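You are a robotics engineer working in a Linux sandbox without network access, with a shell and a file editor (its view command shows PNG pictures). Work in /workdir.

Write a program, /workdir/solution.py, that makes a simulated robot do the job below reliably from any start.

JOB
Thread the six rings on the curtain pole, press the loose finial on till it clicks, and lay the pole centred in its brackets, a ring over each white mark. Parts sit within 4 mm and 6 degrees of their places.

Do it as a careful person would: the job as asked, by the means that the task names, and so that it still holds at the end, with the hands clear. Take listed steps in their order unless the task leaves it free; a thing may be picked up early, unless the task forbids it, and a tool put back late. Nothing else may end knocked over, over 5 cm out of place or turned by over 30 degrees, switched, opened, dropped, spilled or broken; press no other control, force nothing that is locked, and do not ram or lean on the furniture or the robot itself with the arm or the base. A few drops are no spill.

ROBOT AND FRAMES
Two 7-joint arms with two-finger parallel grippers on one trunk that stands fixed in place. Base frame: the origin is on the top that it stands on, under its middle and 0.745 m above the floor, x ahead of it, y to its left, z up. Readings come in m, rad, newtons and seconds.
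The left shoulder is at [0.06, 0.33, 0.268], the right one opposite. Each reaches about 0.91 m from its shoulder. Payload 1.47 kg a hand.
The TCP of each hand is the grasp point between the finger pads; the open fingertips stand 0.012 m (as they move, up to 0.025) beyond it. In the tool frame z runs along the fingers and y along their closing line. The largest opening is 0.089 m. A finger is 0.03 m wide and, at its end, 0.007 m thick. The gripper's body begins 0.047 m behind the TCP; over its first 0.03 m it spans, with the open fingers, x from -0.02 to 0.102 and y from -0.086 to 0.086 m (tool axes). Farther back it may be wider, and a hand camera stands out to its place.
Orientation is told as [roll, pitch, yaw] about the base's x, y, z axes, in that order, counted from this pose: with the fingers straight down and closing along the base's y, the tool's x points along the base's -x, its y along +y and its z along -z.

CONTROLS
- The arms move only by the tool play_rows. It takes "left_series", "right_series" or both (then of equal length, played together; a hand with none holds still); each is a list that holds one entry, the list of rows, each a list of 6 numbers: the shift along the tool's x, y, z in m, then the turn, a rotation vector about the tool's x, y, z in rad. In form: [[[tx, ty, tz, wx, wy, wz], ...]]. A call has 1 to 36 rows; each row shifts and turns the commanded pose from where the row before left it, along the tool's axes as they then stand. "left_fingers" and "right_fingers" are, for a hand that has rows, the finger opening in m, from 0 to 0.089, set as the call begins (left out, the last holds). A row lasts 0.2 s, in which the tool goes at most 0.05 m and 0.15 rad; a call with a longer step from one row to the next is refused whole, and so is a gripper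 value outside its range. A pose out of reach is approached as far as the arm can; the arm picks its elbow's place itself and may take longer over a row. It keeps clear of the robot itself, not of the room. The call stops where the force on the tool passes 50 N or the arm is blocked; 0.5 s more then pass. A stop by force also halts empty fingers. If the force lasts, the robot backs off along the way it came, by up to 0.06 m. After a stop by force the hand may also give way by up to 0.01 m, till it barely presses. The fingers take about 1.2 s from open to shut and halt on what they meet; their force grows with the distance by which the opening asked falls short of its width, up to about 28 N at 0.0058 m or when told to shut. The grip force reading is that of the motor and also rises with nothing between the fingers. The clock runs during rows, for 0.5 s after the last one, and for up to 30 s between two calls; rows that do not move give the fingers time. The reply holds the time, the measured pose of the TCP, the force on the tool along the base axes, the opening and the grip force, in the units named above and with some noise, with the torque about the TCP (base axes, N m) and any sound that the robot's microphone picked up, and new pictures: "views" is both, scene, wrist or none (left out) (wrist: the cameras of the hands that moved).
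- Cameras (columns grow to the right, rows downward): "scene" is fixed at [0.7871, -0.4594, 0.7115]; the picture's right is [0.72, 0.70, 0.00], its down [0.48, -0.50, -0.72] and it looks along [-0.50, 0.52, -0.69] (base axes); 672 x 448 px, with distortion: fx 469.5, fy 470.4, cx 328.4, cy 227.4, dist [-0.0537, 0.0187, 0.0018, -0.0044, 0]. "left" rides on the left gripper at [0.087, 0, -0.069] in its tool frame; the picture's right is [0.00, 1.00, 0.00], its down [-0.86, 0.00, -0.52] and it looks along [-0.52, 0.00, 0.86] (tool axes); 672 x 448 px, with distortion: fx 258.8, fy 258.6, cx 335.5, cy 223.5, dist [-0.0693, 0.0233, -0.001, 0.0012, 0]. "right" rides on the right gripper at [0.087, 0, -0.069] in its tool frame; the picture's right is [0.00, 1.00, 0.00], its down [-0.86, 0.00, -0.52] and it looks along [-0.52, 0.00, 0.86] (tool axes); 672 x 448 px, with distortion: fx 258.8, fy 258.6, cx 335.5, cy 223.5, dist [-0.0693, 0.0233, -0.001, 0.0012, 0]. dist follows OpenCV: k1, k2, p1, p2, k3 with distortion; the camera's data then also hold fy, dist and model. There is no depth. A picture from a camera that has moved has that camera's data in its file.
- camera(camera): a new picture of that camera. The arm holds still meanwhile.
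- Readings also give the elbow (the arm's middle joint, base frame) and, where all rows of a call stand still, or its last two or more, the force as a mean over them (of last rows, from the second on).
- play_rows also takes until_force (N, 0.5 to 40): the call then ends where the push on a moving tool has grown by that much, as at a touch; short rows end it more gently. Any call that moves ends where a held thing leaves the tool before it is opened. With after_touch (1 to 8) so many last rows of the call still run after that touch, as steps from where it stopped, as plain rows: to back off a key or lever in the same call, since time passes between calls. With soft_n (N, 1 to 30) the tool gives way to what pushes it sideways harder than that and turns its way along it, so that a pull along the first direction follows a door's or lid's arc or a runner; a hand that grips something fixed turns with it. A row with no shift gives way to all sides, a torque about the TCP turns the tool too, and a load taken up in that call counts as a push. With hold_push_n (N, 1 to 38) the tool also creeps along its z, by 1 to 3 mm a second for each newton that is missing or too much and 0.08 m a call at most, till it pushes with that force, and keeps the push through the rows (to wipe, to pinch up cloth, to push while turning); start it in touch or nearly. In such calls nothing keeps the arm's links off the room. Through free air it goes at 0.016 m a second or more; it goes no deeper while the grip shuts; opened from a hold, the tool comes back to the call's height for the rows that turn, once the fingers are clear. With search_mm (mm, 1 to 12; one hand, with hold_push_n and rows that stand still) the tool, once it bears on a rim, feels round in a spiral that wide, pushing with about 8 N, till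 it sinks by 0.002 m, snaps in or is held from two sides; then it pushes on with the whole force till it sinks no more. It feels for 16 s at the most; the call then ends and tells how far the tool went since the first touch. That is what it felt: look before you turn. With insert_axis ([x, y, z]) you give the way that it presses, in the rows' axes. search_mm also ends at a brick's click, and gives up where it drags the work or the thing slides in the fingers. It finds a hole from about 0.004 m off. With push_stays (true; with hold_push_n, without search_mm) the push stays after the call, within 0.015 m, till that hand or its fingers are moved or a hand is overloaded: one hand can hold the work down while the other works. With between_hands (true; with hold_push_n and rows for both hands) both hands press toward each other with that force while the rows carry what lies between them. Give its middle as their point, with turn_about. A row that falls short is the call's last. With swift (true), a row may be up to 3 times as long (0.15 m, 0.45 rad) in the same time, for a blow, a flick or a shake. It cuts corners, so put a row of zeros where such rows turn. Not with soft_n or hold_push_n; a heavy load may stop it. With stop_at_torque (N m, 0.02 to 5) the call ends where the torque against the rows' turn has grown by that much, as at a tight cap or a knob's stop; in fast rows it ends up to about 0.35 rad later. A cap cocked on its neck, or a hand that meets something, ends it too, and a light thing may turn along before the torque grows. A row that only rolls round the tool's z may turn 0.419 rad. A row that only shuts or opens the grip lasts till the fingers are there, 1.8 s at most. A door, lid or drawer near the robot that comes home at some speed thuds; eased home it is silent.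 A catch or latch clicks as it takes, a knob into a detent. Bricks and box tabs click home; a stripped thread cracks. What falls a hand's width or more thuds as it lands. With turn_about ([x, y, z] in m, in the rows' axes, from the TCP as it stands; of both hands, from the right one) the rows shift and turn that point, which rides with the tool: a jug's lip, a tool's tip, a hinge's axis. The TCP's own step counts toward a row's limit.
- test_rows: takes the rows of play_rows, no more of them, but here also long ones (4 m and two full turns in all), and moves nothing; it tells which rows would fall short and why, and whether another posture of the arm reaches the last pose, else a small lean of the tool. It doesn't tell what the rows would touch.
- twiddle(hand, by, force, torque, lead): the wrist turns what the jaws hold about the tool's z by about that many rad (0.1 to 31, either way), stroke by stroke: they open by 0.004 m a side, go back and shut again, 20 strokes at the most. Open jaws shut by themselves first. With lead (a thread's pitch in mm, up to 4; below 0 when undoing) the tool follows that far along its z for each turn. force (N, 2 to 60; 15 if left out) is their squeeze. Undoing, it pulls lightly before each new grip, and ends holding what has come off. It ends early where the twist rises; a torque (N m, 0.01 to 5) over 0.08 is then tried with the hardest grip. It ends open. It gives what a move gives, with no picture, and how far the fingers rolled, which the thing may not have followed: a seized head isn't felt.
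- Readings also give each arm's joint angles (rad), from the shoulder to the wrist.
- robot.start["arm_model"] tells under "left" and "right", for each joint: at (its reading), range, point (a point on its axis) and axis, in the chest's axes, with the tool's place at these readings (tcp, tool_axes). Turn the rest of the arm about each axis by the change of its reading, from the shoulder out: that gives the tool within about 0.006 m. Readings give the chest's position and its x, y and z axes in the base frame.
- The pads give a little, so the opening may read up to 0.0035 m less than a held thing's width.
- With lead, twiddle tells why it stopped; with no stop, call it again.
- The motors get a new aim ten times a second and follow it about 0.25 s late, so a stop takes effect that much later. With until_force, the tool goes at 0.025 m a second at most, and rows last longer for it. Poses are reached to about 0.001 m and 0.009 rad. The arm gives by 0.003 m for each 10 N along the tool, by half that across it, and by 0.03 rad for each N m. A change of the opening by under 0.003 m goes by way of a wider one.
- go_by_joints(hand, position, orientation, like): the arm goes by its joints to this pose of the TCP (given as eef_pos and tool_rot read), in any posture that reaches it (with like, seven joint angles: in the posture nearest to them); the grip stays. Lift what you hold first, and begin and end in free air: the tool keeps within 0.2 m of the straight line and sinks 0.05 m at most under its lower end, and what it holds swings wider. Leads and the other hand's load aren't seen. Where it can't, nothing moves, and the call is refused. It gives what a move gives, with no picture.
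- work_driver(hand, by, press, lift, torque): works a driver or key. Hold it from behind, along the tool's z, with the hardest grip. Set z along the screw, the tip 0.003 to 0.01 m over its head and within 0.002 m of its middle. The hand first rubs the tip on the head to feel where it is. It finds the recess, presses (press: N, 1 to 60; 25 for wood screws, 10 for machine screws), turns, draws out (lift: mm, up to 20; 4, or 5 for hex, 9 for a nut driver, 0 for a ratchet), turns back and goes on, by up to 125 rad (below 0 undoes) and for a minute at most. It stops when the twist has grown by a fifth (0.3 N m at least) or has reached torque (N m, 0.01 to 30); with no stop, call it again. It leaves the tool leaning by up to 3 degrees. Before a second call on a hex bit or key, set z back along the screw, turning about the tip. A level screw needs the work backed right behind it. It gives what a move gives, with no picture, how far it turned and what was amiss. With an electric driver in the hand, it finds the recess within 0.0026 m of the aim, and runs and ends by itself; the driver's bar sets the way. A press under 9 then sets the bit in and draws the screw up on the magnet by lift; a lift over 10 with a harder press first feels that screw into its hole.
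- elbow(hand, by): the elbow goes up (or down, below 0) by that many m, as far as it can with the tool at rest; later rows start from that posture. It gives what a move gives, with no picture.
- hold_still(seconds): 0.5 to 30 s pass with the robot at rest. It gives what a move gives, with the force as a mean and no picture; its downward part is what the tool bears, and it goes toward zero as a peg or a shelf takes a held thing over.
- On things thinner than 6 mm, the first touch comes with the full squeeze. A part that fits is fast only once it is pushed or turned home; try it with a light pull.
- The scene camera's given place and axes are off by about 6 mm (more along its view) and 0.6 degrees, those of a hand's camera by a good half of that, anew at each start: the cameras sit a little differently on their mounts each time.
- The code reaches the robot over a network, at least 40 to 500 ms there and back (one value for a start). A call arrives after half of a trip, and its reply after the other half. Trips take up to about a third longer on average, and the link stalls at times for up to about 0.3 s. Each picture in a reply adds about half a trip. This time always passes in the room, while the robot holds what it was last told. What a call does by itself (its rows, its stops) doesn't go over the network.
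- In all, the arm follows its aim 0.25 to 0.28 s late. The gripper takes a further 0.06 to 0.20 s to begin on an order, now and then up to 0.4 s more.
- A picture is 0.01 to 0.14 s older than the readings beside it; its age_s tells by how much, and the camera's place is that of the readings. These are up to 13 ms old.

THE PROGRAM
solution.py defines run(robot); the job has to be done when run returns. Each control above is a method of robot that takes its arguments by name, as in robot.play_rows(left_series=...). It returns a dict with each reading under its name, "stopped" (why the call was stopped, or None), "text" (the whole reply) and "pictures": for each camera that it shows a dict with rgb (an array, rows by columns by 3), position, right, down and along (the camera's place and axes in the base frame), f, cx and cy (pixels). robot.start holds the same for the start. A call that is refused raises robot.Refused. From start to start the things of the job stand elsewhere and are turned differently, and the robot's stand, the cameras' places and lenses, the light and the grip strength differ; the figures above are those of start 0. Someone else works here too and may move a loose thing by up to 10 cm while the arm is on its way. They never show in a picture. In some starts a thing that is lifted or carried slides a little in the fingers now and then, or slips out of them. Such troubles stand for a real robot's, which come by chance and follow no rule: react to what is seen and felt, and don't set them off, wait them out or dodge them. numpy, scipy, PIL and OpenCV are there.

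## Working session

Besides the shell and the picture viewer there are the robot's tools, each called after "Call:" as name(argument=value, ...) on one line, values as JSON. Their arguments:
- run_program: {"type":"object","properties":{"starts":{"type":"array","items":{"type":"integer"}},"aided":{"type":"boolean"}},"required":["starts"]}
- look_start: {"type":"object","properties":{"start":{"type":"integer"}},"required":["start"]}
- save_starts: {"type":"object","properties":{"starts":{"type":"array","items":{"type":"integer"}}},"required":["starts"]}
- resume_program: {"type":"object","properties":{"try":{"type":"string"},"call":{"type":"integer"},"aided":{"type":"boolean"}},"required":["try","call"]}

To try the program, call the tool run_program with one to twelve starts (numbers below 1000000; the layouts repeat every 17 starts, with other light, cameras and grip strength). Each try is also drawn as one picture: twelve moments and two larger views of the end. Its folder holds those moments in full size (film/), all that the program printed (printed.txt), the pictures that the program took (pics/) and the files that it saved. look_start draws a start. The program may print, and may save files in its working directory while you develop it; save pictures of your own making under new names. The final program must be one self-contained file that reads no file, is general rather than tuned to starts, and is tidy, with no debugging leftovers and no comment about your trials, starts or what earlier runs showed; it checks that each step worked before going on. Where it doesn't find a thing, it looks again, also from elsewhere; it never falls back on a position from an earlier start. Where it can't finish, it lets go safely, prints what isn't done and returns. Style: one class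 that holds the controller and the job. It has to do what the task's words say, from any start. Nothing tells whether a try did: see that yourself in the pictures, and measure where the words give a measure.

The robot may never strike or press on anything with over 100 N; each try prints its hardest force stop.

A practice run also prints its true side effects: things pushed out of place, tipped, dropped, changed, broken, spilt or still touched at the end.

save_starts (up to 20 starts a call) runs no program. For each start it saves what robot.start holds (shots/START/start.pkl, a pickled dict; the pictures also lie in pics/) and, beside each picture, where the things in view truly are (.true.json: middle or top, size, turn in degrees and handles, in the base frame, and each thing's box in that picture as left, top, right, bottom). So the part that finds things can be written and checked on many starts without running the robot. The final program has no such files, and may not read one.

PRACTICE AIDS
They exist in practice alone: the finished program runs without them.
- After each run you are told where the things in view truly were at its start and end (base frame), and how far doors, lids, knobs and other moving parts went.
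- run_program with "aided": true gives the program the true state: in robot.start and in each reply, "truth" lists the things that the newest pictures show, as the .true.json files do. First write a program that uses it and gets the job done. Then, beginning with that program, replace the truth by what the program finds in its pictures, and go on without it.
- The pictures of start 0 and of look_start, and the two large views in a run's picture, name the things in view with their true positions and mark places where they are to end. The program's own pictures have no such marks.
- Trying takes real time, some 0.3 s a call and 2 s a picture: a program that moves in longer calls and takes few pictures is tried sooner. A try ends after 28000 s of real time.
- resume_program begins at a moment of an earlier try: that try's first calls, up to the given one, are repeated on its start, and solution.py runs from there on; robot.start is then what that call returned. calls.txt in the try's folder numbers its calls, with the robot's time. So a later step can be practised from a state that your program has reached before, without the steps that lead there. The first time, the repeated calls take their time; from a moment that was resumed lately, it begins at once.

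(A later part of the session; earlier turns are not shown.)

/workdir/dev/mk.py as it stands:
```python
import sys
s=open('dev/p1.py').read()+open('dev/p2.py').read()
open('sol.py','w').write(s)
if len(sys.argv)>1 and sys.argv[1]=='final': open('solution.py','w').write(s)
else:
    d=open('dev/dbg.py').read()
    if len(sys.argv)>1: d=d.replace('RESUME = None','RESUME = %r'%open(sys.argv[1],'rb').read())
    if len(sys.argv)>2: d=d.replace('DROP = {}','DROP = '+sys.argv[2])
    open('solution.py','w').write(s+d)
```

Call:
run_program(starts=[100,101,102,103,104,105,106,107,108,109,110,111], aided=false)

```text
start 100: the program ran to its end; ended at 730 s after 417 calls; force stops 0; side effects: none; picture: runs/037_start100/film.png
truly, at the start (base frame, m): curtain pole middle [0.531, -0.159, 0.037], turned 180.0 degrees; curtain ring middle [0.55, 0.19, 0.034], turned 0.0 degrees; curtain ring middle [0.508, 0.19, 0.034], turned 0.0 degrees; curtain ring middle [0.466, 0.19, 0.034], turned 0.0 degrees; curtain ring middle [0.424, 0.19, 0.034], turned 0.0 degrees; curtain ring middle [0.382, 0.19, 0.034], turned 0.0 degrees; curtain ring middle [0.34, 0.19, 0.034], turned 0.0 degrees; loose finial middle [0.412, -0.602, 0.028], turned 13.0 degrees; curtain batten middle [0.395, -0.14, 0.049], turned 90.0 degrees; blue work board middle [0.445, -0.14, 0.018], turned 90.0 degrees
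truly, at the end (base frame, m): curtain pole middle [0.394, -0.158, 0.075], turned 180.0 degrees; curtain ring middle [0.393, -0.316, 0.064], turned -91.0 degrees; curtain ring middle [0.395, -0.23, 0.064], turned -90.0 degrees; curtain ring middle [0.395, -0.171, 0.064], turned -91.0 degrees; curtain ring middle [0.394, -0.111, 0.064], turned -90.0 degrees; curtain ring middle [0.394, -0.05, 0.064], turned -90.0 degrees; curtain ring middle [0.394, 0.034, 0.064], turned -90.0 degrees; loose finial middle [0.395, 0.081, 0.075], turned 0.0 degrees
Done: the pole lies centred in its brackets, with a ring over each mark.

start 101: the program ran to its end; ended at 574 s after 411 calls; force stops 0; side effects: none; picture: runs/037_start101/film.png
truly, at the start (base frame, m): curtain pole middle [0.531, -0.059, 0.037], turned 180.0 degrees; curtain ring middle [0.55, 0.29, 0.034], turned 0.0 degrees; curtain ring middle [0.508, 0.29, 0.034], turned 0.0 degrees; curtain ring middle [0.466, 0.29, 0.034], turned 0.0 degrees; curtain ring middle [0.424, 0.29, 0.034], turned 0.0 degrees; curtain ring middle [0.382, 0.29, 0.034], turned 0.0 degrees; curtain ring middle [0.34, 0.29, 0.034], turned 0.0 degrees; loose finial middle [0.481, -0.382, 0.037], turned 139.0 degrees; curtain batten middle [0.395, -0.04, 0.049], turned 90.0 degrees; blue work board middle [0.445, -0.04, 0.018], turned 90.0 degrees
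truly, at the end (base frame, m): curtain pole middle [0.395, -0.059, 0.075], turned -180.0 degrees; curtain ring middle [0.396, -0.215, 0.064], turned -90.0 degrees; curtain ring middle [0.396, -0.131, 0.064], turned -90.0 degrees; curtain ring middle [0.397, -0.07, 0.064], turned -90.0 degrees; curtain ring middle [0.395, -0.01, 0.064], turned -90.0 degrees; curtain ring middle [0.395, 0.05, 0.064], turned -90.0 degrees; curtain ring middle [0.394, 0.135, 0.064], turned -91.0 degrees; loose finial middle [0.395, 0.18, 0.075], turned -180.0 degrees
Done: the pole lies centred in its brackets, with a ring over each mark.

start 102: the program ran to its end; ended at 657 s after 469 calls; force stops 0; side effects: none; picture: runs/037_start102/film.png
truly, at the start (base frame, m): curtain pole middle [0.431, -0.109, 0.037], turned 180.0 degrees; curtain ring middle [0.45, 0.24, 0.034], turned 0.0 degrees; curtain ring middle [0.408, 0.24, 0.034], turned 0.0 degrees; curtain ring middle [0.366, 0.24, 0.034], turned 0.0 degrees; curtain ring middle [0.324, 0.24, 0.034], turned 0.0 degrees; curtain ring middle [0.282, 0.24, 0.034], turned 0.0 degrees; curtain ring middle [0.24, 0.24, 0.034], turned 0.0 degrees; loose finial middle [0.21, -0.149, 0.037], turned 146.0 degrees; curtain batten middle [0.295, -0.09, 0.049], turned 90.0 degrees; blue work board middle [0.345, -0.09, 0.018], turned 90.0 degrees
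truly, at the end (base frame, m): curtain pole middle [0.294, -0.109, 0.075], turned -180.0 degrees; curtain ring middle [0.294, -0.265, 0.064], turned -89.0 degrees; curtain ring middle [0.294, -0.179, 0.064], turned -89.0 degrees; curtain ring middle [0.295, -0.12, 0.064], turned -90.0 degrees; curtain ring middle [0.295, -0.06, 0.064], turned -90.0 degrees; curtain ring middle [0.295, 0.0, 0.064], turned -91.0 degrees; curtain ring middle [0.294, 0.085, 0.064], turned -90.0 degrees; loose finial middle [0.294, 0.13, 0.075], turned 0.0 degrees
Done: the pole lies centred in its brackets, with a ring over each mark.

start 103: the program ran to its end; ended at 945 s after 614 calls; force stops 0; side effects: none; picture: runs/037_start103/film.png
truly, at the start (base frame, m): curtain pole middle [0.531, -0.109, 0.037], turned 180.0 degrees; curtain ring middle [0.55, 0.24, 0.034], turned 0.0 degrees; curtain ring middle [0.508, 0.24, 0.034], turned 0.0 degrees; curtain ring middle [0.466, 0.24, 0.034], turned 0.0 degrees; curtain ring middle [0.424, 0.24, 0.034], turned 0.0 degrees; curtain ring middle [0.382, 0.24, 0.034], turned 0.0 degrees; curtain ring middle [0.34, 0.24, 0.034], turned 0.0 degrees; loose finial middle [0.463, -0.183, 0.037], turned -146.0 degrees; curtain batten middle [0.395, -0.09, 0.049], turned 90.0 degrees; blue work board middle [0.445, -0.09, 0.018], turned 90.0 degrees
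truly, at the end (base frame, m): curtain pole middle [0.531, -0.11, 0.042], turned 168.0 degrees; curtain ring middle [0.531, -0.123, 0.038], turned -90.0 degrees; curtain ring middle [0.531, -0.081, 0.04], turned -90.0 degrees; curtain ring middle [0.531, -0.039, 0.042], turned -90.0 degrees; curtain ring middle [0.53, 0.003, 0.043], turned -88.0 degrees; curtain ring middle [0.529, 0.046, 0.059], turned -88.0 degrees; curtain ring middle [0.531, 0.09, 0.047], turned -90.0 degrees; loose finial middle [0.438, -0.224, 0.037], turned 106.0 degrees
Setback: the right hand lost what it held.
Setback: the finial did not click.
Setback: the finial did not click.
Setback: the finial did not click.
Setback: the finial did not click.
Setback: the right hand lost what it held.
Not done: pressing the finial on, laying the pole in its brackets, centring the pole and its rings.

start 104: the program ran to its end; ended at 645 s after 409 calls; force stops 0; side effects: none; picture: runs/037_start104/film.png
truly, at the start (base frame, m): curtain pole middle [0.531, -0.159, 0.037], turned 180.0 degrees; curtain ring middle [0.55, 0.19, 0.034], turned 0.0 degrees; curtain ring middle [0.508, 0.19, 0.034], turned 0.0 degrees; curtain ring middle [0.466, 0.19, 0.034], turned 0.0 degrees; curtain ring middle [0.424, 0.19, 0.034], turned 0.0 degrees; curtain ring middle [0.382, 0.19, 0.034], turned 0.0 degrees; curtain ring middle [0.34, 0.19, 0.034], turned 0.0 degrees; loose finial middle [0.351, -0.498, 0.037], turned 25.0 degrees; curtain batten middle [0.395, -0.14, 0.049], turned 90.0 degrees; blue work board middle [0.445, -0.14, 0.018], turned 90.0 degrees
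truly, at the end (base frame, m): curtain pole middle [0.395, -0.159, 0.075], turned -180.0 degrees; curtain ring middle [0.397, -0.316, 0.064], turned -90.0 degrees; curtain ring middle [0.396, -0.231, 0.064], turned -89.0 degrees; curtain ring middle [0.394, -0.17, 0.064], turned -90.0 degrees; curtain ring middle [0.395, -0.111, 0.064], turned -90.0 degrees; curtain ring middle [0.396, -0.05, 0.064], turned -89.0 degrees; curtain ring middle [0.395, 0.035, 0.064], turned -90.0 degrees; loose finial middle [0.395, 0.08, 0.075], turned 0.0 degrees
Done: the pole lies centred in its brackets, with a ring over each mark.

start 105: the program ran to its end; ended at 598 s after 423 calls; force stops 0; side effects: none; picture: runs/037_start105/film.png
truly, at the start (base frame, m): curtain pole middle [0.481, -0.159, 0.037], turned 180.0 degrees; curtain ring middle [0.5, 0.19, 0.034], turned 0.0 degrees; curtain ring middle [0.458, 0.19, 0.034], turned 0.0 degrees; curtain ring middle [0.416, 0.19, 0.034], turned 0.0 degrees; curtain ring middle [0.374, 0.19, 0.034], turned 0.0 degrees; curtain ring middle [0.332, 0.19, 0.034], turned 0.0 degrees; curtain ring middle [0.29, 0.19, 0.034], turned 0.0 degrees; loose finial middle [0.284, -0.431, 0.037], turned -26.0 degrees; curtain batten middle [0.345, -0.14, 0.049], turned 90.0 degrees; blue work board middle [0.395, -0.14, 0.018], turned 90.0 degrees
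truly, at the end (base frame, m): curtain pole middle [0.344, -0.158, 0.075], turned 180.0 degrees; curtain ring middle [0.343, -0.316, 0.064], turned -90.0 degrees; curtain ring middle [0.344, -0.231, 0.064], turned -91.0 degrees; curtain ring middle [0.344, -0.17, 0.064], turned -89.0 degrees; curtain ring middle [0.343, -0.111, 0.064], turned -91.0 degrees; curtain ring middle [0.343, -0.051, 0.064], turned -91.0 degrees; curtain ring middle [0.345, 0.036, 0.064], turned -90.0 degrees; loose finial middle [0.345, 0.081, 0.075], turned 0.0 degrees
Done: the pole lies centred in its brackets, with a ring over each mark.

start 106: the program ran to its end; ended at 639 s after 420 calls; force stops 0; side effects: none; picture: runs/037_start106/film.png
truly, at the start (base frame, m): curtain pole middle [0.531, -0.109, 0.037], turned 180.0 degrees; curtain ring middle [0.55, 0.24, 0.034], turned 0.0 degrees; curtain ring middle [0.508, 0.24, 0.034], turned 0.0 degrees; curtain ring middle [0.466, 0.24, 0.034], turned 0.0 degrees; curtain ring middle [0.424, 0.24, 0.034], turned 0.0 degrees; curtain ring middle [0.382, 0.24, 0.034], turned 0.0 degrees; curtain ring middle [0.34, 0.24, 0.034], turned 0.0 degrees; loose finial middle [0.48, -0.377, 0.037], turned 145.0 degrees; curtain batten middle [0.395, -0.09, 0.049], turned 90.0 degrees; blue work board middle [0.445, -0.09, 0.018], turned 90.0 degrees
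truly, at the end (base frame, m): curtain pole middle [0.396, -0.109, 0.075], turned 180.0 degrees; curtain ring middle [0.396, -0.265, 0.064], turned -92.0 degrees; curtain ring middle [0.396, -0.18, 0.064], turned -90.0 degrees; curtain ring middle [0.395, -0.12, 0.064], turned -91.0 degrees; curtain ring middle [0.395, -0.06, 0.064], turned -91.0 degrees; curtain ring middle [0.396, -0.001, 0.064], turned -91.0 degrees; curtain ring middle [0.395, 0.084, 0.064], turned -89.0 degrees; loose finial middle [0.397, 0.129, 0.075], turned 180.0 degrees
Done: the pole lies centred in its brackets, with a ring over each mark.

start 107: the program ran to its end; ended at 355 s after 231 calls; force stops 0; side effects: none; picture: runs/037_start107/film.png
truly, at the start (base frame, m): curtain pole middle [0.531, -0.159, 0.037], turned 180.0 degrees; curtain ring middle [0.55, 0.19, 0.034], turned 0.0 degrees; curtain ring middle [0.508, 0.19, 0.034], turned 0.0 degrees; curtain ring middle [0.466, 0.19, 0.034], turned 0.0 degrees; curtain ring middle [0.424, 0.19, 0.034], turned 0.0 degrees; curtain ring middle [0.382, 0.19, 0.034], turned 0.0 degrees; curtain ring middle [0.34, 0.19, 0.034], turned 0.0 degrees; loose finial middle [0.534, -0.444, 0.037], turned -83.0 degrees; curtain batten middle [0.395, -0.14, 0.049], turned 90.0 degrees; blue work board middle [0.445, -0.14, 0.018], turned 90.0 degrees
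truly, at the end (base frame, m): curtain pole middle [0.529, -0.159, 0.042], turned 12.0 degrees; curtain ring middle [0.528, -0.174, 0.038], turned -90.0 degrees; curtain ring middle [0.528, -0.132, 0.039], turned -90.0 degrees; curtain ring middle [0.528, -0.09, 0.041], turned -90.0 degrees; curtain ring middle [0.528, -0.048, 0.043], turned -90.0 degrees; curtain ring middle [0.53, -0.007, 0.059], turned -90.0 degrees; curtain ring middle [0.528, 0.036, 0.046], turned -88.0 degrees; loose finial middle [0.452, -0.198, 0.024], turned -118.0 degrees
Setback: the right hand lost what it held.
Setback: the right hand lost what it held.
Setback: the right hand lost what it held.
Setback: the right hand lost what it held.
Not done: pressing the finial on, laying the pole in its brackets, centring the pole and its rings.

start 108: the program ran to its end; ended at 850 s after 531 calls; force stops 0; side effects: none; picture: runs/037_start108/film.png
truly, at the start (base frame, m): curtain pole middle [0.531, -0.109, 0.037], turned 180.0 degrees; curtain ring middle [0.55, 0.24, 0.034], turned 0.0 degrees; curtain ring middle [0.508, 0.24, 0.034], turned 0.0 degrees; curtain ring middle [0.466, 0.24, 0.034], turned 0.0 degrees; curtain ring middle [0.424, 0.24, 0.034], turned 0.0 degrees; curtain ring middle [0.382, 0.24, 0.034], turned 0.0 degrees; curtain ring middle [0.34, 0.24, 0.034], turned 0.0 degrees; loose finial middle [0.355, -0.538, 0.028], turned -49.0 degrees; curtain batten middle [0.395, -0.09, 0.049], turned 90.0 degrees; blue work board middle [0.445, -0.09, 0.018], turned 90.0 degrees
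truly, at the end (base frame, m): curtain pole middle [0.396, -0.109, 0.075], turned -180.0 degrees; curtain ring middle [0.396, -0.264, 0.064], turned -89.0 degrees; curtain ring middle [0.397, -0.179, 0.064], turned -90.0 degrees; curtain ring middle [0.395, -0.12, 0.064], turned -90.0 degrees; curtain ring middle [0.395, -0.058, 0.064], turned -91.0 degrees; curtain ring middle [0.395, 0.001, 0.064], turned -90.0 degrees; curtain ring middle [0.396, 0.086, 0.064], turned -89.0 degrees; loose finial middle [0.395, 0.13, 0.075], turned 0.0 degrees
Setback: the right hand lost what it held.
Setback: the right hand lost what it held.
Done: the pole lies centred in its brackets, with a ring over each mark.

start 109: the program ran to its end; ended at 748 s after 449 calls; force stops 0; side effects: none; picture: runs/037_start109/film.png
truly, at the start (base frame, m): curtain pole middle [0.481, -0.109, 0.037], turned 180.0 degrees; curtain ring middle [0.5, 0.24, 0.034], turned 0.0 degrees; curtain ring middle [0.458, 0.24, 0.034], turned 0.0 degrees; curtain ring middle [0.416, 0.24, 0.034], turned 0.0 degrees; curtain ring middle [0.374, 0.24, 0.034], turned 0.0 degrees; curtain ring middle [0.332, 0.24, 0.034], turned 0.0 degrees; curtain ring middle [0.29, 0.24, 0.034], turned 0.0 degrees; loose finial middle [0.392, -0.375, 0.037], turned -173.0 degrees; blue work board middle [0.395, -0.09, 0.018], turned 90.0 degrees; curtain batten middle [0.345, -0.09, 0.049], turned 90.0 degrees
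truly, at the end (base frame, m): curtain pole middle [0.344, -0.109, 0.075], turned 180.0 degrees; curtain ring middle [0.345, -0.265, 0.064], turned -89.0 degrees; curtain ring middle [0.343, -0.179, 0.064], turned -90.0 degrees; curtain ring middle [0.345, -0.12, 0.064], turned -90.0 degrees; curtain ring middle [0.344, -0.061, 0.064], turned -90.0 degrees; curtain ring middle [0.344, 0.0, 0.064], turned -90.0 degrees; curtain ring middle [0.346, 0.084, 0.064], turned -89.0 degrees; loose finial middle [0.346, 0.129, 0.075], turned 180.0 degrees
Done: the pole lies centred in its brackets, with a ring over each mark.

start 110: the program ran to its end; ended at 647 s after 427 calls; force stops 0; side effects: none; picture: runs/037_start110/film.png
truly, at the start (base frame, m): curtain pole middle [0.531, -0.159, 0.037], turned 180.0 degrees; curtain ring middle [0.55, 0.19, 0.034], turned 0.0 degrees; curtain ring middle [0.508, 0.19, 0.034], turned 0.0 degrees; curtain ring middle [0.466, 0.19, 0.034], turned 0.0 degrees; curtain ring middle [0.424, 0.19, 0.034], turned 0.0 degrees; curtain ring middle [0.382, 0.19, 0.034], turned 0.0 degrees; curtain ring middle [0.34, 0.19, 0.034], turned 0.0 degrees; loose finial middle [0.315, -0.216, 0.037], turned 178.0 degrees; curtain batten middle [0.395, -0.14, 0.049], turned 90.0 degrees; blue work board middle [0.445, -0.14, 0.018], turned 90.0 degrees
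truly, at the end (base frame, m): curtain pole middle [0.395, -0.16, 0.075], turned -180.0 degrees; curtain ring middle [0.396, -0.317, 0.064], turned -90.0 degrees; curtain ring middle [0.395, -0.23, 0.064], turned -88.0 degrees; curtain ring middle [0.396, -0.17, 0.064], turned -91.0 degrees; curtain ring middle [0.395, -0.11, 0.064], turned -90.0 degrees; curtain ring middle [0.396, -0.049, 0.064], turned -90.0 degrees; curtain ring middle [0.394, 0.035, 0.064], turned -90.0 degrees; loose finial middle [0.394, 0.079, 0.075], turned 0.0 degrees
Done: the pole lies centred in its brackets, with a ring over each mark.

start 111: the program ran to its end; ended at 677 s after 473 calls; force stops 0; side effects: none; picture: runs/037_start111/film.png
truly, at the start (base frame, m): curtain pole middle [0.481, -0.209, 0.037], turned 180.0 degrees; curtain ring middle [0.5, 0.14, 0.034], turned 0.0 degrees; curtain ring middle [0.458, 0.14, 0.034], turned 0.0 degrees; curtain ring middle [0.416, 0.14, 0.034], turned 0.0 degrees; curtain ring middle [0.374, 0.14, 0.034], turned 0.0 degrees; curtain ring middle [0.332, 0.14, 0.034], turned 0.0 degrees; curtain ring middle [0.29, 0.14, 0.034], turned 0.0 degrees; loose finial middle [0.451, -0.478, 0.037], turned 176.0 degrees; curtain batten middle [0.345, -0.19, 0.049], turned 90.0 degrees; blue work board middle [0.395, -0.19, 0.018], turned 90.0 degrees
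truly, at the end (base frame, m): curtain pole middle [0.346, -0.21, 0.075], turned 180.0 degrees; curtain ring middle [0.347, -0.365, 0.064], turned -90.0 degrees; curtain ring middle [0.347, -0.28, 0.064], turned -91.0 degrees; curtain ring middle [0.344, -0.221, 0.064], turned -90.0 degrees; curtain ring middle [0.344, -0.16, 0.064], turned -90.0 degrees; curtain ring middle [0.346, -0.101, 0.064], turned -92.0 degrees; curtain ring middle [0.347, -0.016, 0.064], turned -90.0 degrees; loose finial middle [0.346, 0.029, 0.075], turned 180.0 degrees
Setback: the right hand lost what it held.
Setback: the right hand lost what it held.
Done: the pole lies centred in its brackets, with a ring over each mark.
```

View /workdir/runs/037_start103/film.png

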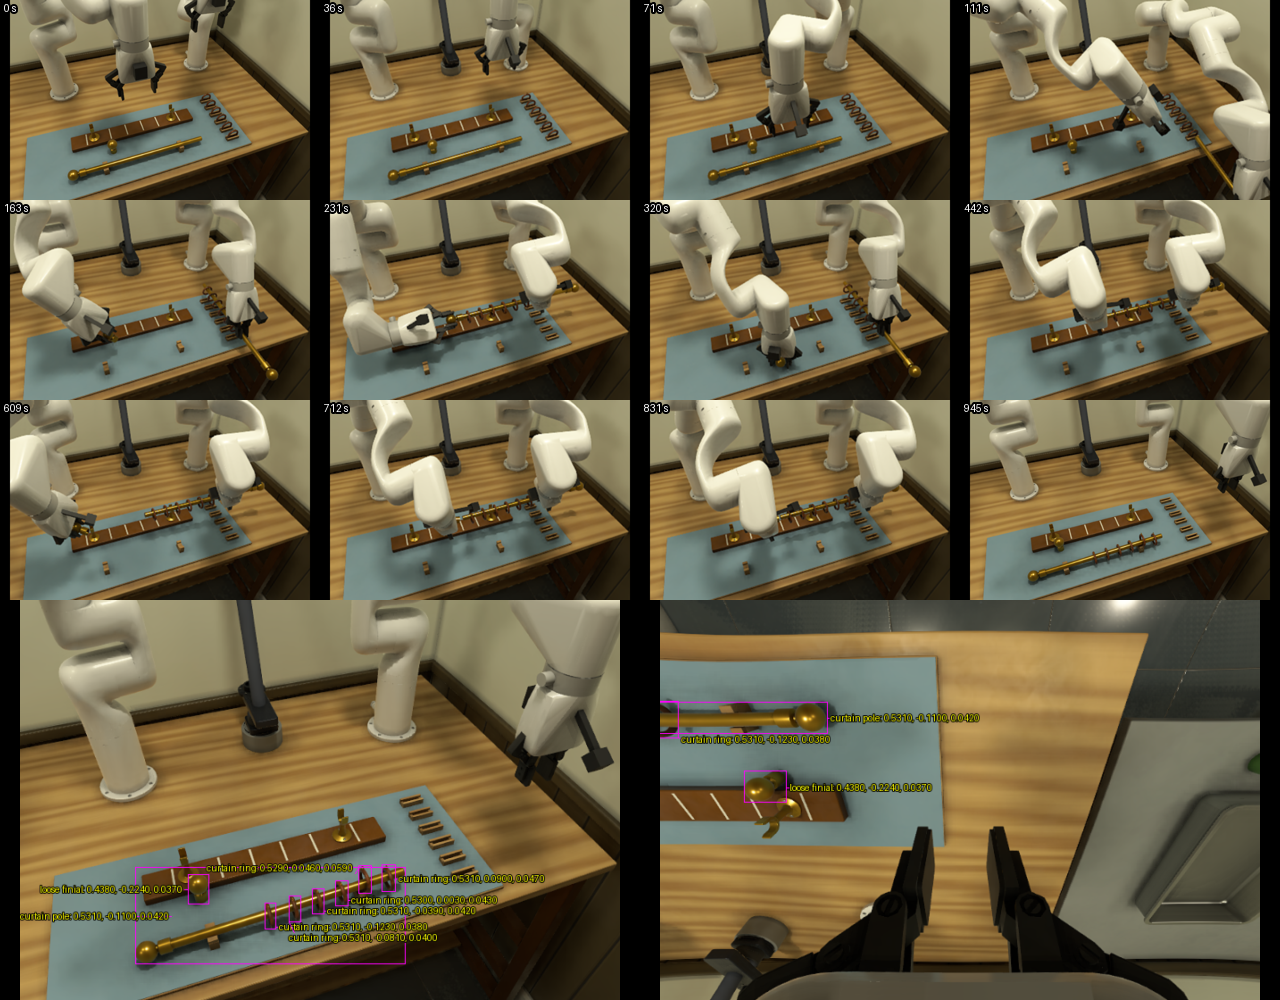

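```bash
cd /workdir && cp solution.py tmp/solution_037.py && ls runs/037_start107 && ls runs/037_start107/pics | head -100 | tr '\n' ' ' && sed -n 95,231p runs/037_start107/calls.txt | cut -c1-200
```

```text
calls.txt
film
film.png
pics
printed.txt
solution.py
000_left.json 000_left.png 000_right.json 000_right.png 000_scene.json 000_scene.png 006_right.json 006_right.png 009_right.json 009_right.png 015_right.json 015_right.png 018_right.json 018_right.png 022_right.json 022_right.png 030_left.json 030_left.png 033_left.json 033_left.png 039_left.json 039_left.png 042_left.json 042_left.png 049_left.json 049_left.png 052_left.json 052_left.png 056_left.json 056_left.png 060_left.json 060_left.png 062_left.json 062_left.png 064_left.json 064_left.png 071_left.json 071_left.png 090_right.json 090_right.png 091_left.json 091_left.png 093_right.json 093_right.png 094_left.json 094_left.png 099_right.json 099_right.png 101_right.json 101_right.png 102_left.json 102_left.png 107_right.json 107_right.png 109_right.json 109_right.png 110_left.json 110_left.png 115_right.json 115_right.png 118_right.json 118_right.png 119_left.json 119_left.png 123_right.json 123_right.png 128_right.json 128_right.png 130_right.json 130_right.png 132_right.json 132_right.png 138_right.json 138_right.png 150_right.json 150_right.png 153_right.json 153_right.png 155_right.json 155_right.png 162_right.json 162_right.png 181_right.json 181_right.png 182_left.json 182_left.png 186_right.json 186_right.png 187_left.json 187_left.png 214_right.json 214_right.png 217_right.json 217_right.png 219_right.json 219_right.png 224_right.json 224_right.png 235_right.json 235_right.png 95 140.0 s play_rows
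96 140.2 s camera
97 140.4 s camera
98 141.8 s play_rows
99 142.9 s play_rows
100 144.0 s play_rows
101 144.2 s camera
102 146.1 s play_rows
103 148.0 s play_rows
104 150.1 s play_rows
105 150.3 s camera
106 152.3 s play_rows
107 152.5 s camera
108 154.4 s play_rows
109 154.6 s camera
110 157.0 s play_rows
111 158.4 s play_rows
112 159.5 s play_rows
113 160.6 s play_rows
114 160.8 s camera
115 164.4 s play_rows
116 165.9 s play_rows
117 167.5 s play_rows
118 169.0 s play_rows
119 171.3 s play_rows
120 172.8 s play_rows
121 174.1 s play_rows
122 175.6 s play_rows
123 177.1 s play_rows
124 177.2 s camera
125 178.7 s play_rows
126 180.1 s play_rows
127 180.3 s camera
128 182.1 s play_rows
129 182.3 s camera
130 185.4 s play_rows
131 187.7 s play_rows
132 189.4 s play_rows
133 190.5 s play_rows
134 191.6 s play_rows
135 191.8 s camera
136 195.4 s play_rows
137 196.9 s play_rows
138 198.6 s play_rows
139 200.2 s play_rows
140 202.5 s play_rows
141 204.8 s play_rows
142 207.1 s play_rows
143 209.6 s play_rows
144 212.3 s play_rows
145 213.2 s elbow
146 215.2 s play_rows
147 216.3 s elbow
148 219.2 s play_rows
149 220.4 s elbow
150 221.7 s play_rows
151 221.9 s camera
152 222.4 s camera
153 223.8 s play_rows
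154 226.0 s play_rows
155 228.5 s play_rows
156 228.7 s camera
157 228.9 s camera
158 231.2 s play_rows
159 233.2 s play_rows
160 235.3 s play_rows
161 238.2 s play_rows
162 240.2 s play_rows
163 241.5 s elbow
164 243.8 s play_rows
165 245.9 s play_rows
166 247.1 s elbow
167 249.2 s play_rows
168 250.6 s play_rows
169 252.7 s play_rows
170 253.7 s elbow
171 256.0 s play_rows
172 257.7 s play_rows
173 260.0 s play_rows
174 262.1 s play_rows
175 264.4 s play_rows
176 266.4 s play_rows
177 268.5 s play_rows
178 270.3 s play_rows
179 272.0 s play_rows
180 272.2 s camera
181 273.6 s play_rows
182 275.2 s play_rows
183 275.4 s camera
184 277.2 s play_rows
185 277.5 s camera
186 280.3 s play_rows
187 282.1 s play_rows
188 283.2 s play_rows
189 284.3 s play_rows
190 284.4 s camera
191 288.0 s play_rows
192 289.5 s play_rows
193 291.3 s play_rows
194 292.8 s play_rows
195 294.5 s play_rows
196 296.2 s play_rows
197 298.1 s play_rows
198 299.7 s play_rows
199 301.8 s play_rows
200 302.0 s camera
201 303.8 s play_rows
202 303.9 s camera
203 305.8 s play_rows
204 305.9 s camera
205 308.1 s play_rows
206 309.8 s play_rows
207 310.9 s play_rows
208 312.0 s play_rows
209 312.2 s camera
210 315.8 s play_rows
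211 317.2 s play_rows
212 318.9 s play_rows
213 320.5 s play_rows
214 322.1 s play_rows
215 323.8 s play_rows
216 325.7 s play_rows
217 326.8 s play_rows
218 328.7 s play_rows
219 331.6 s play_rows
220 334.0 s play_rows
221 336.5 s play_rows
222 339.2 s play_rows
223 341.8 s play_rows
224 342.9 s play_rows
225 344.2 s play_rows
226 345.9 s play_rows
227 347.4 s play_rows
228 348.7 s elbow
229 350.6 s play_rows
230 352.3 s play_rows
231 355.0 s play_rows
```

```bash
cd /workdir && python3 dev/mk.py
```

```text
(no output)
```

Call:
run_program(starts=[103,107,108,111], aided=true)

```text
start 103: the program ran to its end; ended at 913 s after 656 calls; force stops 1, the hardest at 50 N; side effects: none; picture: runs/038_start103/film.png
truly, at the start (base frame, m): curtain pole middle [0.531, -0.109, 0.037], turned 180.0 degrees; curtain ring middle [0.55, 0.24, 0.034], turned 0.0 degrees; curtain ring middle [0.508, 0.24, 0.034], turned 0.0 degrees; curtain ring middle [0.466, 0.24, 0.034], turned 0.0 degrees; curtain ring middle [0.424, 0.24, 0.034], turned 0.0 degrees; curtain ring middle [0.382, 0.24, 0.034], turned 0.0 degrees; curtain ring middle [0.34, 0.24, 0.034], turned 0.0 degrees; loose finial middle [0.463, -0.183, 0.037], turned -146.0 degrees; curtain batten middle [0.395, -0.09, 0.049], turned 90.0 degrees; blue work board middle [0.445, -0.09, 0.018], turned 90.0 degrees
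truly, at the end (base frame, m): curtain pole middle [0.394, -0.102, 0.075], turned 180.0 degrees; curtain ring middle [0.393, -0.26, 0.064], turned -91.0 degrees; curtain ring middle [0.394, -0.174, 0.064], turned -91.0 degrees; curtain ring middle [0.393, -0.116, 0.064], turned -91.0 degrees; curtain ring middle [0.394, -0.055, 0.064], turned -91.0 degrees; curtain ring middle [0.393, 0.004, 0.064], turned -90.0 degrees; curtain ring middle [0.394, 0.089, 0.064], turned -90.0 degrees; loose finial middle [0.395, 0.136, 0.075], turned 0.0 degrees
Setback: the finial did not click.
Setback: the right arm was stopped (stopped in row 5 (right hand): the force on the tool passed its limit at 50 N (the readings are from after the sto
Setback: the right hand lost what it held.
Setback: the right hand lost what it held.
Done: the pole lies centred in its brackets, with a ring over each mark.

start 107: the program ran to its end; ended at 621 s after 421 calls; force stops 0; side effects: none; picture: runs/038_start107/film.png
truly, at the start (base frame, m): curtain pole middle [0.531, -0.159, 0.037], turned 180.0 degrees; curtain ring middle [0.55, 0.19, 0.034], turned 0.0 degrees; curtain ring middle [0.508, 0.19, 0.034], turned 0.0 degrees; curtain ring middle [0.466, 0.19, 0.034], turned 0.0 degrees; curtain ring middle [0.424, 0.19, 0.034], turned 0.0 degrees; curtain ring middle [0.382, 0.19, 0.034], turned 0.0 degrees; curtain ring middle [0.34, 0.19, 0.034], turned 0.0 degrees; loose finial middle [0.534, -0.444, 0.037], turned -83.0 degrees; curtain batten middle [0.395, -0.14, 0.049], turned 90.0 degrees; blue work board middle [0.445, -0.14, 0.018], turned 90.0 degrees
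truly, at the end (base frame, m): curtain pole middle [0.394, -0.16, 0.075], turned 180.0 degrees; curtain ring middle [0.394, -0.316, 0.064], turned -89.0 degrees; curtain ring middle [0.392, -0.23, 0.064], turned -89.0 degrees; curtain ring middle [0.393, -0.171, 0.064], turned -88.0 degrees; curtain ring middle [0.393, -0.11, 0.064], turned -90.0 degrees; curtain ring middle [0.394, -0.051, 0.064], turned -87.0 degrees; curtain ring middle [0.393, 0.035, 0.064], turned -89.0 degrees; loose finial middle [0.394, 0.079, 0.075], turned 180.0 degrees
Done: the pole lies centred in its brackets, with a ring over each mark.

start 108: the program ran to its end; ended at 668 s after 419 calls; force stops 0; side effects: none; picture: runs/038_start108/film.png
truly, at the start (base frame, m): curtain pole middle [0.531, -0.109, 0.037], turned 180.0 degrees; curtain ring middle [0.55, 0.24, 0.034], turned 0.0 degrees; curtain ring middle [0.508, 0.24, 0.034], turned 0.0 degrees; curtain ring middle [0.466, 0.24, 0.034], turned 0.0 degrees; curtain ring middle [0.424, 0.24, 0.034], turned 0.0 degrees; curtain ring middle [0.382, 0.24, 0.034], turned 0.0 degrees; curtain ring middle [0.34, 0.24, 0.034], turned 0.0 degrees; loose finial middle [0.355, -0.538, 0.028], turned -49.0 degrees; curtain batten middle [0.395, -0.09, 0.049], turned 90.0 degrees; blue work board middle [0.445, -0.09, 0.018], turned 90.0 degrees
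truly, at the end (base frame, m): curtain pole middle [0.396, -0.11, 0.075], turned 180.0 degrees; curtain ring middle [0.396, -0.265, 0.064], turned -90.0 degrees; curtain ring middle [0.396, -0.181, 0.064], turned -90.0 degrees; curtain ring middle [0.398, -0.12, 0.064], turned -89.0 degrees; curtain ring middle [0.398, -0.06, 0.064], turned -90.0 degrees; curtain ring middle [0.398, 0.001, 0.064], turned -91.0 degrees; curtain ring middle [0.398, 0.085, 0.064], turned -91.0 degrees; loose finial middle [0.397, 0.129, 0.075], turned 0.0 degrees
Done: the pole lies centred in its brackets, with a ring over each mark.

start 111: the program ran to its end; ended at 870 s after 579 calls; force stops 0; side effects: none; picture: runs/038_start111/film.png
truly, at the start (base frame, m): curtain pole middle [0.481, -0.209, 0.037], turned 180.0 degrees; curtain ring middle [0.5, 0.14, 0.034], turned 0.0 degrees; curtain ring middle [0.458, 0.14, 0.034], turned 0.0 degrees; curtain ring middle [0.416, 0.14, 0.034], turned 0.0 degrees; curtain ring middle [0.374, 0.14, 0.034], turned 0.0 degrees; curtain ring middle [0.332, 0.14, 0.034], turned 0.0 degrees; curtain ring middle [0.29, 0.14, 0.034], turned 0.0 degrees; loose finial middle [0.451, -0.478, 0.037], turned 176.0 degrees; curtain batten middle [0.345, -0.19, 0.049], turned 90.0 degrees; blue work board middle [0.395, -0.19, 0.018], turned 90.0 degrees
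truly, at the end (base frame, m): curtain pole middle [0.346, -0.207, 0.075], turned -180.0 degrees; curtain ring middle [0.347, -0.364, 0.064], turned -90.0 degrees; curtain ring middle [0.347, -0.28, 0.064], turned -90.0 degrees; curtain ring middle [0.347, -0.22, 0.064], turned -91.0 degrees; curtain ring middle [0.347, -0.16, 0.064], turned -91.0 degrees; curtain ring middle [0.345, -0.1, 0.064], turned -89.0 degrees; curtain ring middle [0.346, -0.015, 0.064], turned -90.0 degrees; loose finial middle [0.345, 0.032, 0.075], turned -180.0 degrees
Setback: the finial did not click.
Setback: the finial did not click.
Done: the pole lies centred in its brackets, with a ring over each mark.
```

```bash
cd /workdir && cut -c1-230 runs/038_start103/log.txt
```

```text
[36 53s] survey [395.6 -89.8  -1.1] {'left': array([-1.1, -1.5,  2.8,  1.4,  1.2,  0.5]), 'right': array([ 0.1,  0.2, -3.7,  1.8, -3.9,  2.3])} {'right': array([-10.3,  -6.9], dtype=float32), 'left': array([-15.9,  -6.8], dtype=fl
[45 64s] rack [ 50.6 330.1  30.5] [-1000.     1.     0.]
[52 70s] pole [136.7  -0.6  37.4] err [ 1.3 -0.4  0.3] tilt 89.9/90 yaw 90.0/180.0
[61 82s] round ('left', -0.07, np.float64(25.975223867909015))
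[62 84s]     shut left 15.6
[73 99s]  held pole tip moved [0.3 0.2 0. ] err [0.1 0.2 1.3] tilt 90.3/90 yaw 179.6/-90.0
[76 101s]  held pole tip moved [ 0.8  0.5 -0.7] err [1.2 0.3 0.6] tilt 89.7/90 yaw -179.8/-91.0
[83 107s]  held pole tip moved [-0.1 -0.3 -0.3] err [0.9 0.  0.8] tilt 89.9/90 yaw 179.8/-91.0
[90 115s]  held pole tip moved [ 0.  -0.1 -0.6] err [1.  0.4 0.5] tilt 89.8/90 yaw -179.9/-92.0
[97 125s]  held pole tip moved [-0.2  0.1  0. ] err [ 0.8 -0.1 -0.2] tilt 89.9/90 yaw -180.0/-91.0
[101 129s] threaded [-36.1   5.9  47.9  89.9 131.9 173.9]
[111 140s] finial [ 66.8 -93.   48.9] err [-0.6  0.2  0.9] tilt 0.0/0
[118 150s]     shut right 33.1
[119 152s] finial grip [   0.    0. -165.] [ 0.  0. 10.] 0.034 True 1.01
[134 171s]  held finial at [-1.9  1.1 11.5] [ 5.3  0.9 57. ] moved [-2.5  1.1  2.2] [ 5.5  0.9 -0.3] err [-1.9 -0.  -1.5] tilt 27.8/29
[150 196s]  held pole tip moved [-0.2 -1.1  0. ] err [0.6 0.1 1. ] tilt 90.0/90 yaw -90.3/-179.0
[156 207s]    touch right [ 0.  -5.4  0.9] [-0.6, -0.1, -0.2] [0.04, 0.03, -0.01]
[156 207s]   depth 13.9 False [-0.6, -0.1, -0.2]
[160 216s]   depth 14.4 False [0.2, -2.7, -0.4]
[166 225s]    touch right [  0.6 -16.   -0.2] [0.0, -0.4, 0.6] [-0.01, -0.02, 0.03]
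[166 225s]   depth 2.1 False [0.0, -0.4, 0.6]
[166 225s]   depth 2.1 False [0.0, -0.4, 0.6]
[172 233s]    touch right [ -0.2 -16.   -1.1] [-1.0, 0.2, -0.3] [-0.01, -0.04, -0.01]
[172 233s]   depth 2.1 False [-1.0, 0.2, -0.3]
[172 233s]   depth 2.1 False [-1.0, 0.2, -0.3]
[178 242s]    touch right [ -0.  -15.9  -0.3] [-0.5, -0.5, 0.0] [-0.02, 0.01, -0.03]
[178 242s]   depth 2.3 False [-0.5, -0.5, 0.0]
[178 242s]   depth 2.3 False [-0.5, -0.5, 0.0]
[184 250s]    touch right [ -0.1 -15.9   0.5] [0.1, -0.8, -0.5] [0.0, 0.03, -0.02]
[184 250s]   depth 2.0 False [0.1, -0.8, -0.5]
[184 250s]   depth 2.0 False [0.1, -0.8, -0.5]
[190 260s]    touch right [ 0.1 -7.6  0.9] [-1.0, -0.7, -0.8] [-0.02, -0.01, 0.05]
[190 260s]   depth 10.7 False [-1.0, -0.7, -0.8]
[194 269s]   depth 12.7 False [0.5, -3.1, -0.9]
[200 279s]    touch right [  0.2 -16.1  -0.8] [0.7, -0.6, -0.1] [0.0, -0.02, 0.0]
[200 279s]   depth 1.9 False [0.7, -0.6, -0.1]
[200 279s]   depth 1.9 False [0.7, -0.6, -0.1]
Setback: the finial did not click.
[223 316s]  held finial at [-2.7  0.6  9.1] [ 4.8  8.9 56.4] moved [-0.8 -0.5 -2.3] [-0.5  8.  -0.6] err [-2.2  0.1 -0.7] tilt 20.3/23
[238 338s]  held pole tip moved [-30.1   3.6 -40.2] err [ 0.3 -0.5  0.8] tilt 97.3/97 yaw -95.7/160.0
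Setback: the right arm was stopped (stopped in row 5 (right hand): the force on the tool passed its limit at 50 N (the readings are from after the stop); the commanded pose is now the measured one).
Setback: the right hand lost what it held.
[258 370s] finial [  -3.6 -632.2   16.8] err [ 0.1 -0.1  0.3] tilt 82.4/82
[271 390s]     shut right 33.6
[272 391s] finial grip [0.  0.  5.6] [ 0.  0. 10.] 0.034 True 1.21
Setback: the right hand lost what it held.
[286 410s] finial [  64.4 -628.2   18.5] err [1.7 2.1 2.4] tilt 84.5/82
[295 425s]     shut right 33.2
[296 426s] finial grip [  0.    0.  115.1] [ 0.  0. 10.] 0.034 True 1.03
[311 446s]  held finial at [ 1.3 -0.4 10.9] [56.5  4.3  8.2] moved [ 1.5 -0.4  1.2] [-0.5  4.1  2.6] err [-0.1  0.3  0.7] tilt 70.9/72
[326 470s]  held pole tip moved [-0.7 -0.2 -1.9] err [0.3 0.1 0.3] tilt 90.5/90 yaw -90.5/179.0
[333 486s]   depth 17.2 False [-0.1, -1.5, -0.2]
   >> [334] heard: snap
[352 516s]    off right [-3.8  0.5 -1.7] [0.522, 0.464, -0.297, 1.335, 0.4, 1.71, 0.66]
[354 516s]   batten [ 0.1  5.  -0.3] 0.97
[354 516s]  held pole tip moved [ 1.7 -2.3 -1.2] err [1.1 0.5 0.1] tilt 89.9/90 yaw 89.9/0.0
[357 519s]  held pole tip moved [-0.5 -0.  -0.6] err [1.3 0.  0.4] tilt 89.9/90 yaw 89.9/0.0
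[366 535s] lay [-0.1 32.3 76.2] rings [-36.1   5.9  47.9  89.9 131.9 173.9] [-36.9   4.6  46.6  88.8 131.6 174.4]
[375 543s]   batten [-1.3 -0.1  0.2] 0.76
[375 543s] inspect [394.4 -84.8  -3.2] shift 31.8 err [ 0.5 -0.1  0.2] tilt 89.9/90 yaw 89.8/0.0
    y [ -4.6  37.5  79.7 121.9 165.  207.8] skew [1.9 1.  1.3 1.3 0.5 1.5] roll [151. 150. 151. 150. 150. 147.] sc [74, 68, 79, 85, 69, 81]
    T [ -5.2  37.8  79.8 121.8 164.8 206.8] yaw [-88.0, -90.0, -90.0, -91.0, -90.0, -90.0] tilt [151, 151, 151, 151, 151, 151]
[382 554s]     shut right 7.3
[398 572s]   batten [ 0. -0. -0.] 0.79
[398 572s] inspect [394.4 -84.8  -3.9] shift 32.0 err [0.6 0.1 0.2] tilt 90.0/90 yaw 89.8/0.0
    y [-136.4   37.3   79.2  122.5  165.1  208.2] skew [2.1 1.8 2.4 1.  0.3 2.3] roll [149. 150. 150. 150. 150. 147.] sc [75, 72, 75, 84, 69, 81]
    T [-136.2   37.8   79.8  121.8  164.8  206.8] yaw [-89.0, -90.0, -90.0, -91.0, -90.0, -90.0] tilt [151, 151, 151, 151, 151, 151]
[411 590s] round ('left', np.float64(-0.03099999999999993), 0)
[412 591s]     shut left 15.3
[420 602s]    off right [1.1 3.7 2. ] [0.517, 0.482, -0.286, 1.297, 0.408, 1.723, 0.67]
[422 602s]   batten [ 1.2  0.  -0.1] 0.97
[422 602s]  held pole tip moved [ 0.6 -0.2 -0.5] err [ 0.2  0.5 -0.3] tilt 89.8/90 yaw 89.9/0.0
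[425 604s]  held pole tip moved [ 0.4 -0.3 -0.2] err [-0.2  0.2 -0. ] tilt 89.9/90 yaw 89.9/0.0
[434 620s] lay [-0.2 -1.1 75.4] rings [-168.4    5.3   47.3   90.5  133.1  176.3] [-168.     5.5   48.    91.1  132.7  176.7]
[443 628s]   batten [-1.2  0.1  0.1] 0.77
[443 628s] inspect [394.4 -84.7  -3.5] shift -1.3 err [-0.3 -0.1  0.2] tilt 90.0/90 yaw 89.8/0.0
    y [-169.3    4.6   46.8   89.8  131.7  174.7] skew [1.1 0.9 0.8 1.4 1.2 1.3] roll [151. 150. 150. 149. 150. 150.] sc [62, 73, 68, 77, 79, 68]
    T [-169.3    4.7   46.7   88.7  131.7  173.7] yaw [-89.0, -90.0, -90.0, -91.0, -90.0, -90.0] tilt [151, 150, 150, 150, 150, 150]
[451 641s] round ('right', np.float64(-0.03099999999999993), 0)
[455 647s]     shut right 15.9
[463 661s]     shut right 16.0
[471 675s]     shut right 15.2
[479 689s]     shut right 15.6
[496 709s]   batten [ 0.2 -0.3 -0.2] 0.77
[496 709s] inspect [394.6 -85.   -7. ] shift 1.3 err [-0.  -0.7  0.1] tilt 90.0/90 yaw 89.6/180.0
    y [-166.7    7.1   49.4   91.7  134.6  176.8] skew [0.5 0.2 0.2 0.5 0.4 1.5] roll [ 1. -1.  0.  0.  0. -5.] sc [68, 79, 69, 75, 78, 72]
    T [-166.    7.   49.   92.  134.  177.] yaw [-90.0, -90.0, -90.0, -90.0, -90.0, -90.0] tilt [0, 0, 0, 0, 9, 3]
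[503 721s]     shut right 7.6
[517 739s]     shut right 7.0
[531 757s]     shut right 6.7
[545 776s]     shut right 7.2
[559 795s]     shut right 7.4
[576 812s]   batten [0.1 0.2 0. ] 0.79
[576 812s] inspect [394.7 -84.8  -6.9] shift 1.3 err [-0.1 -0.5 -0. ] tilt 90.0/90 yaw 89.6/180.0
    y [-175.5  -88.8  -30.4   29.7   89.6  176.9] skew [3.3 0.7 1.1 1.9 0.9 1.6] roll [-4.  1. -4. -7. -5. -1.] sc [68, 79, 79, 81, 79, 72]
    T [-175.2  -89.2  -31.2   29.8   88.8  176.8] yaw [-91.0, -91.0, -91.0, -90.0, -89.0, -90.0] tilt [0, 0, 0, 8, 8, 3]
[583 823s]     shut right 6.7
[597 840s]     shut right 6.7
[611 858s]     shut right 7.0
[627 874s]   batten [ 0.1 -0.   0. ] 0.80
[627 874s] inspect [394.8 -84.8  -6.4] shift 1.5 err [ 0.2 -0.3  0.2] tilt 90.0/90 yaw 89.7/180.0
    y [-175.3  -88.9  -30.3   30.    89.7  174.6] skew [1.9 0.9 1.8 1.5 1.2 1.1] roll [-4. -4. -4. -3. -7. -4.] sc [69, 81, 79, 80, 79, 68]
    T [-175.2  -89.2  -31.2   29.8   88.8  173.8] yaw [-91.0, -91.0, -91.0, -91.0, -89.0, -90.0] tilt [0, 0, 0, 0, 8, 2]
[634 885s]     shut right 7.3
[651 904s]   batten [-0.  -0.  -0.1] 0.80
[651 904s] inspect [394.7 -84.9  -7.3] shift 1.4 err [ 0.1 -0.4  0.1] tilt 90.0/90 yaw 89.6/180.0
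    y [-175.2  -89.   -30.5   29.9   89.6  174.4] skew [0.9 1.  0.8 1.7 0.3 1.3] roll [ 0.  1. -1.  0. -1.  0.] sc [68, 80, 78, 80, 78, 70]
    T [-175.1  -89.1  -31.1   29.9   88.9  173.9] yaw [-91.0, -91.0, -91.0, -91.0, -90.0, -90.0] tilt [0, 0, 0, 0, 3, 2]
Done: the pole lies centred in its brackets, with a ring over each mark.
```

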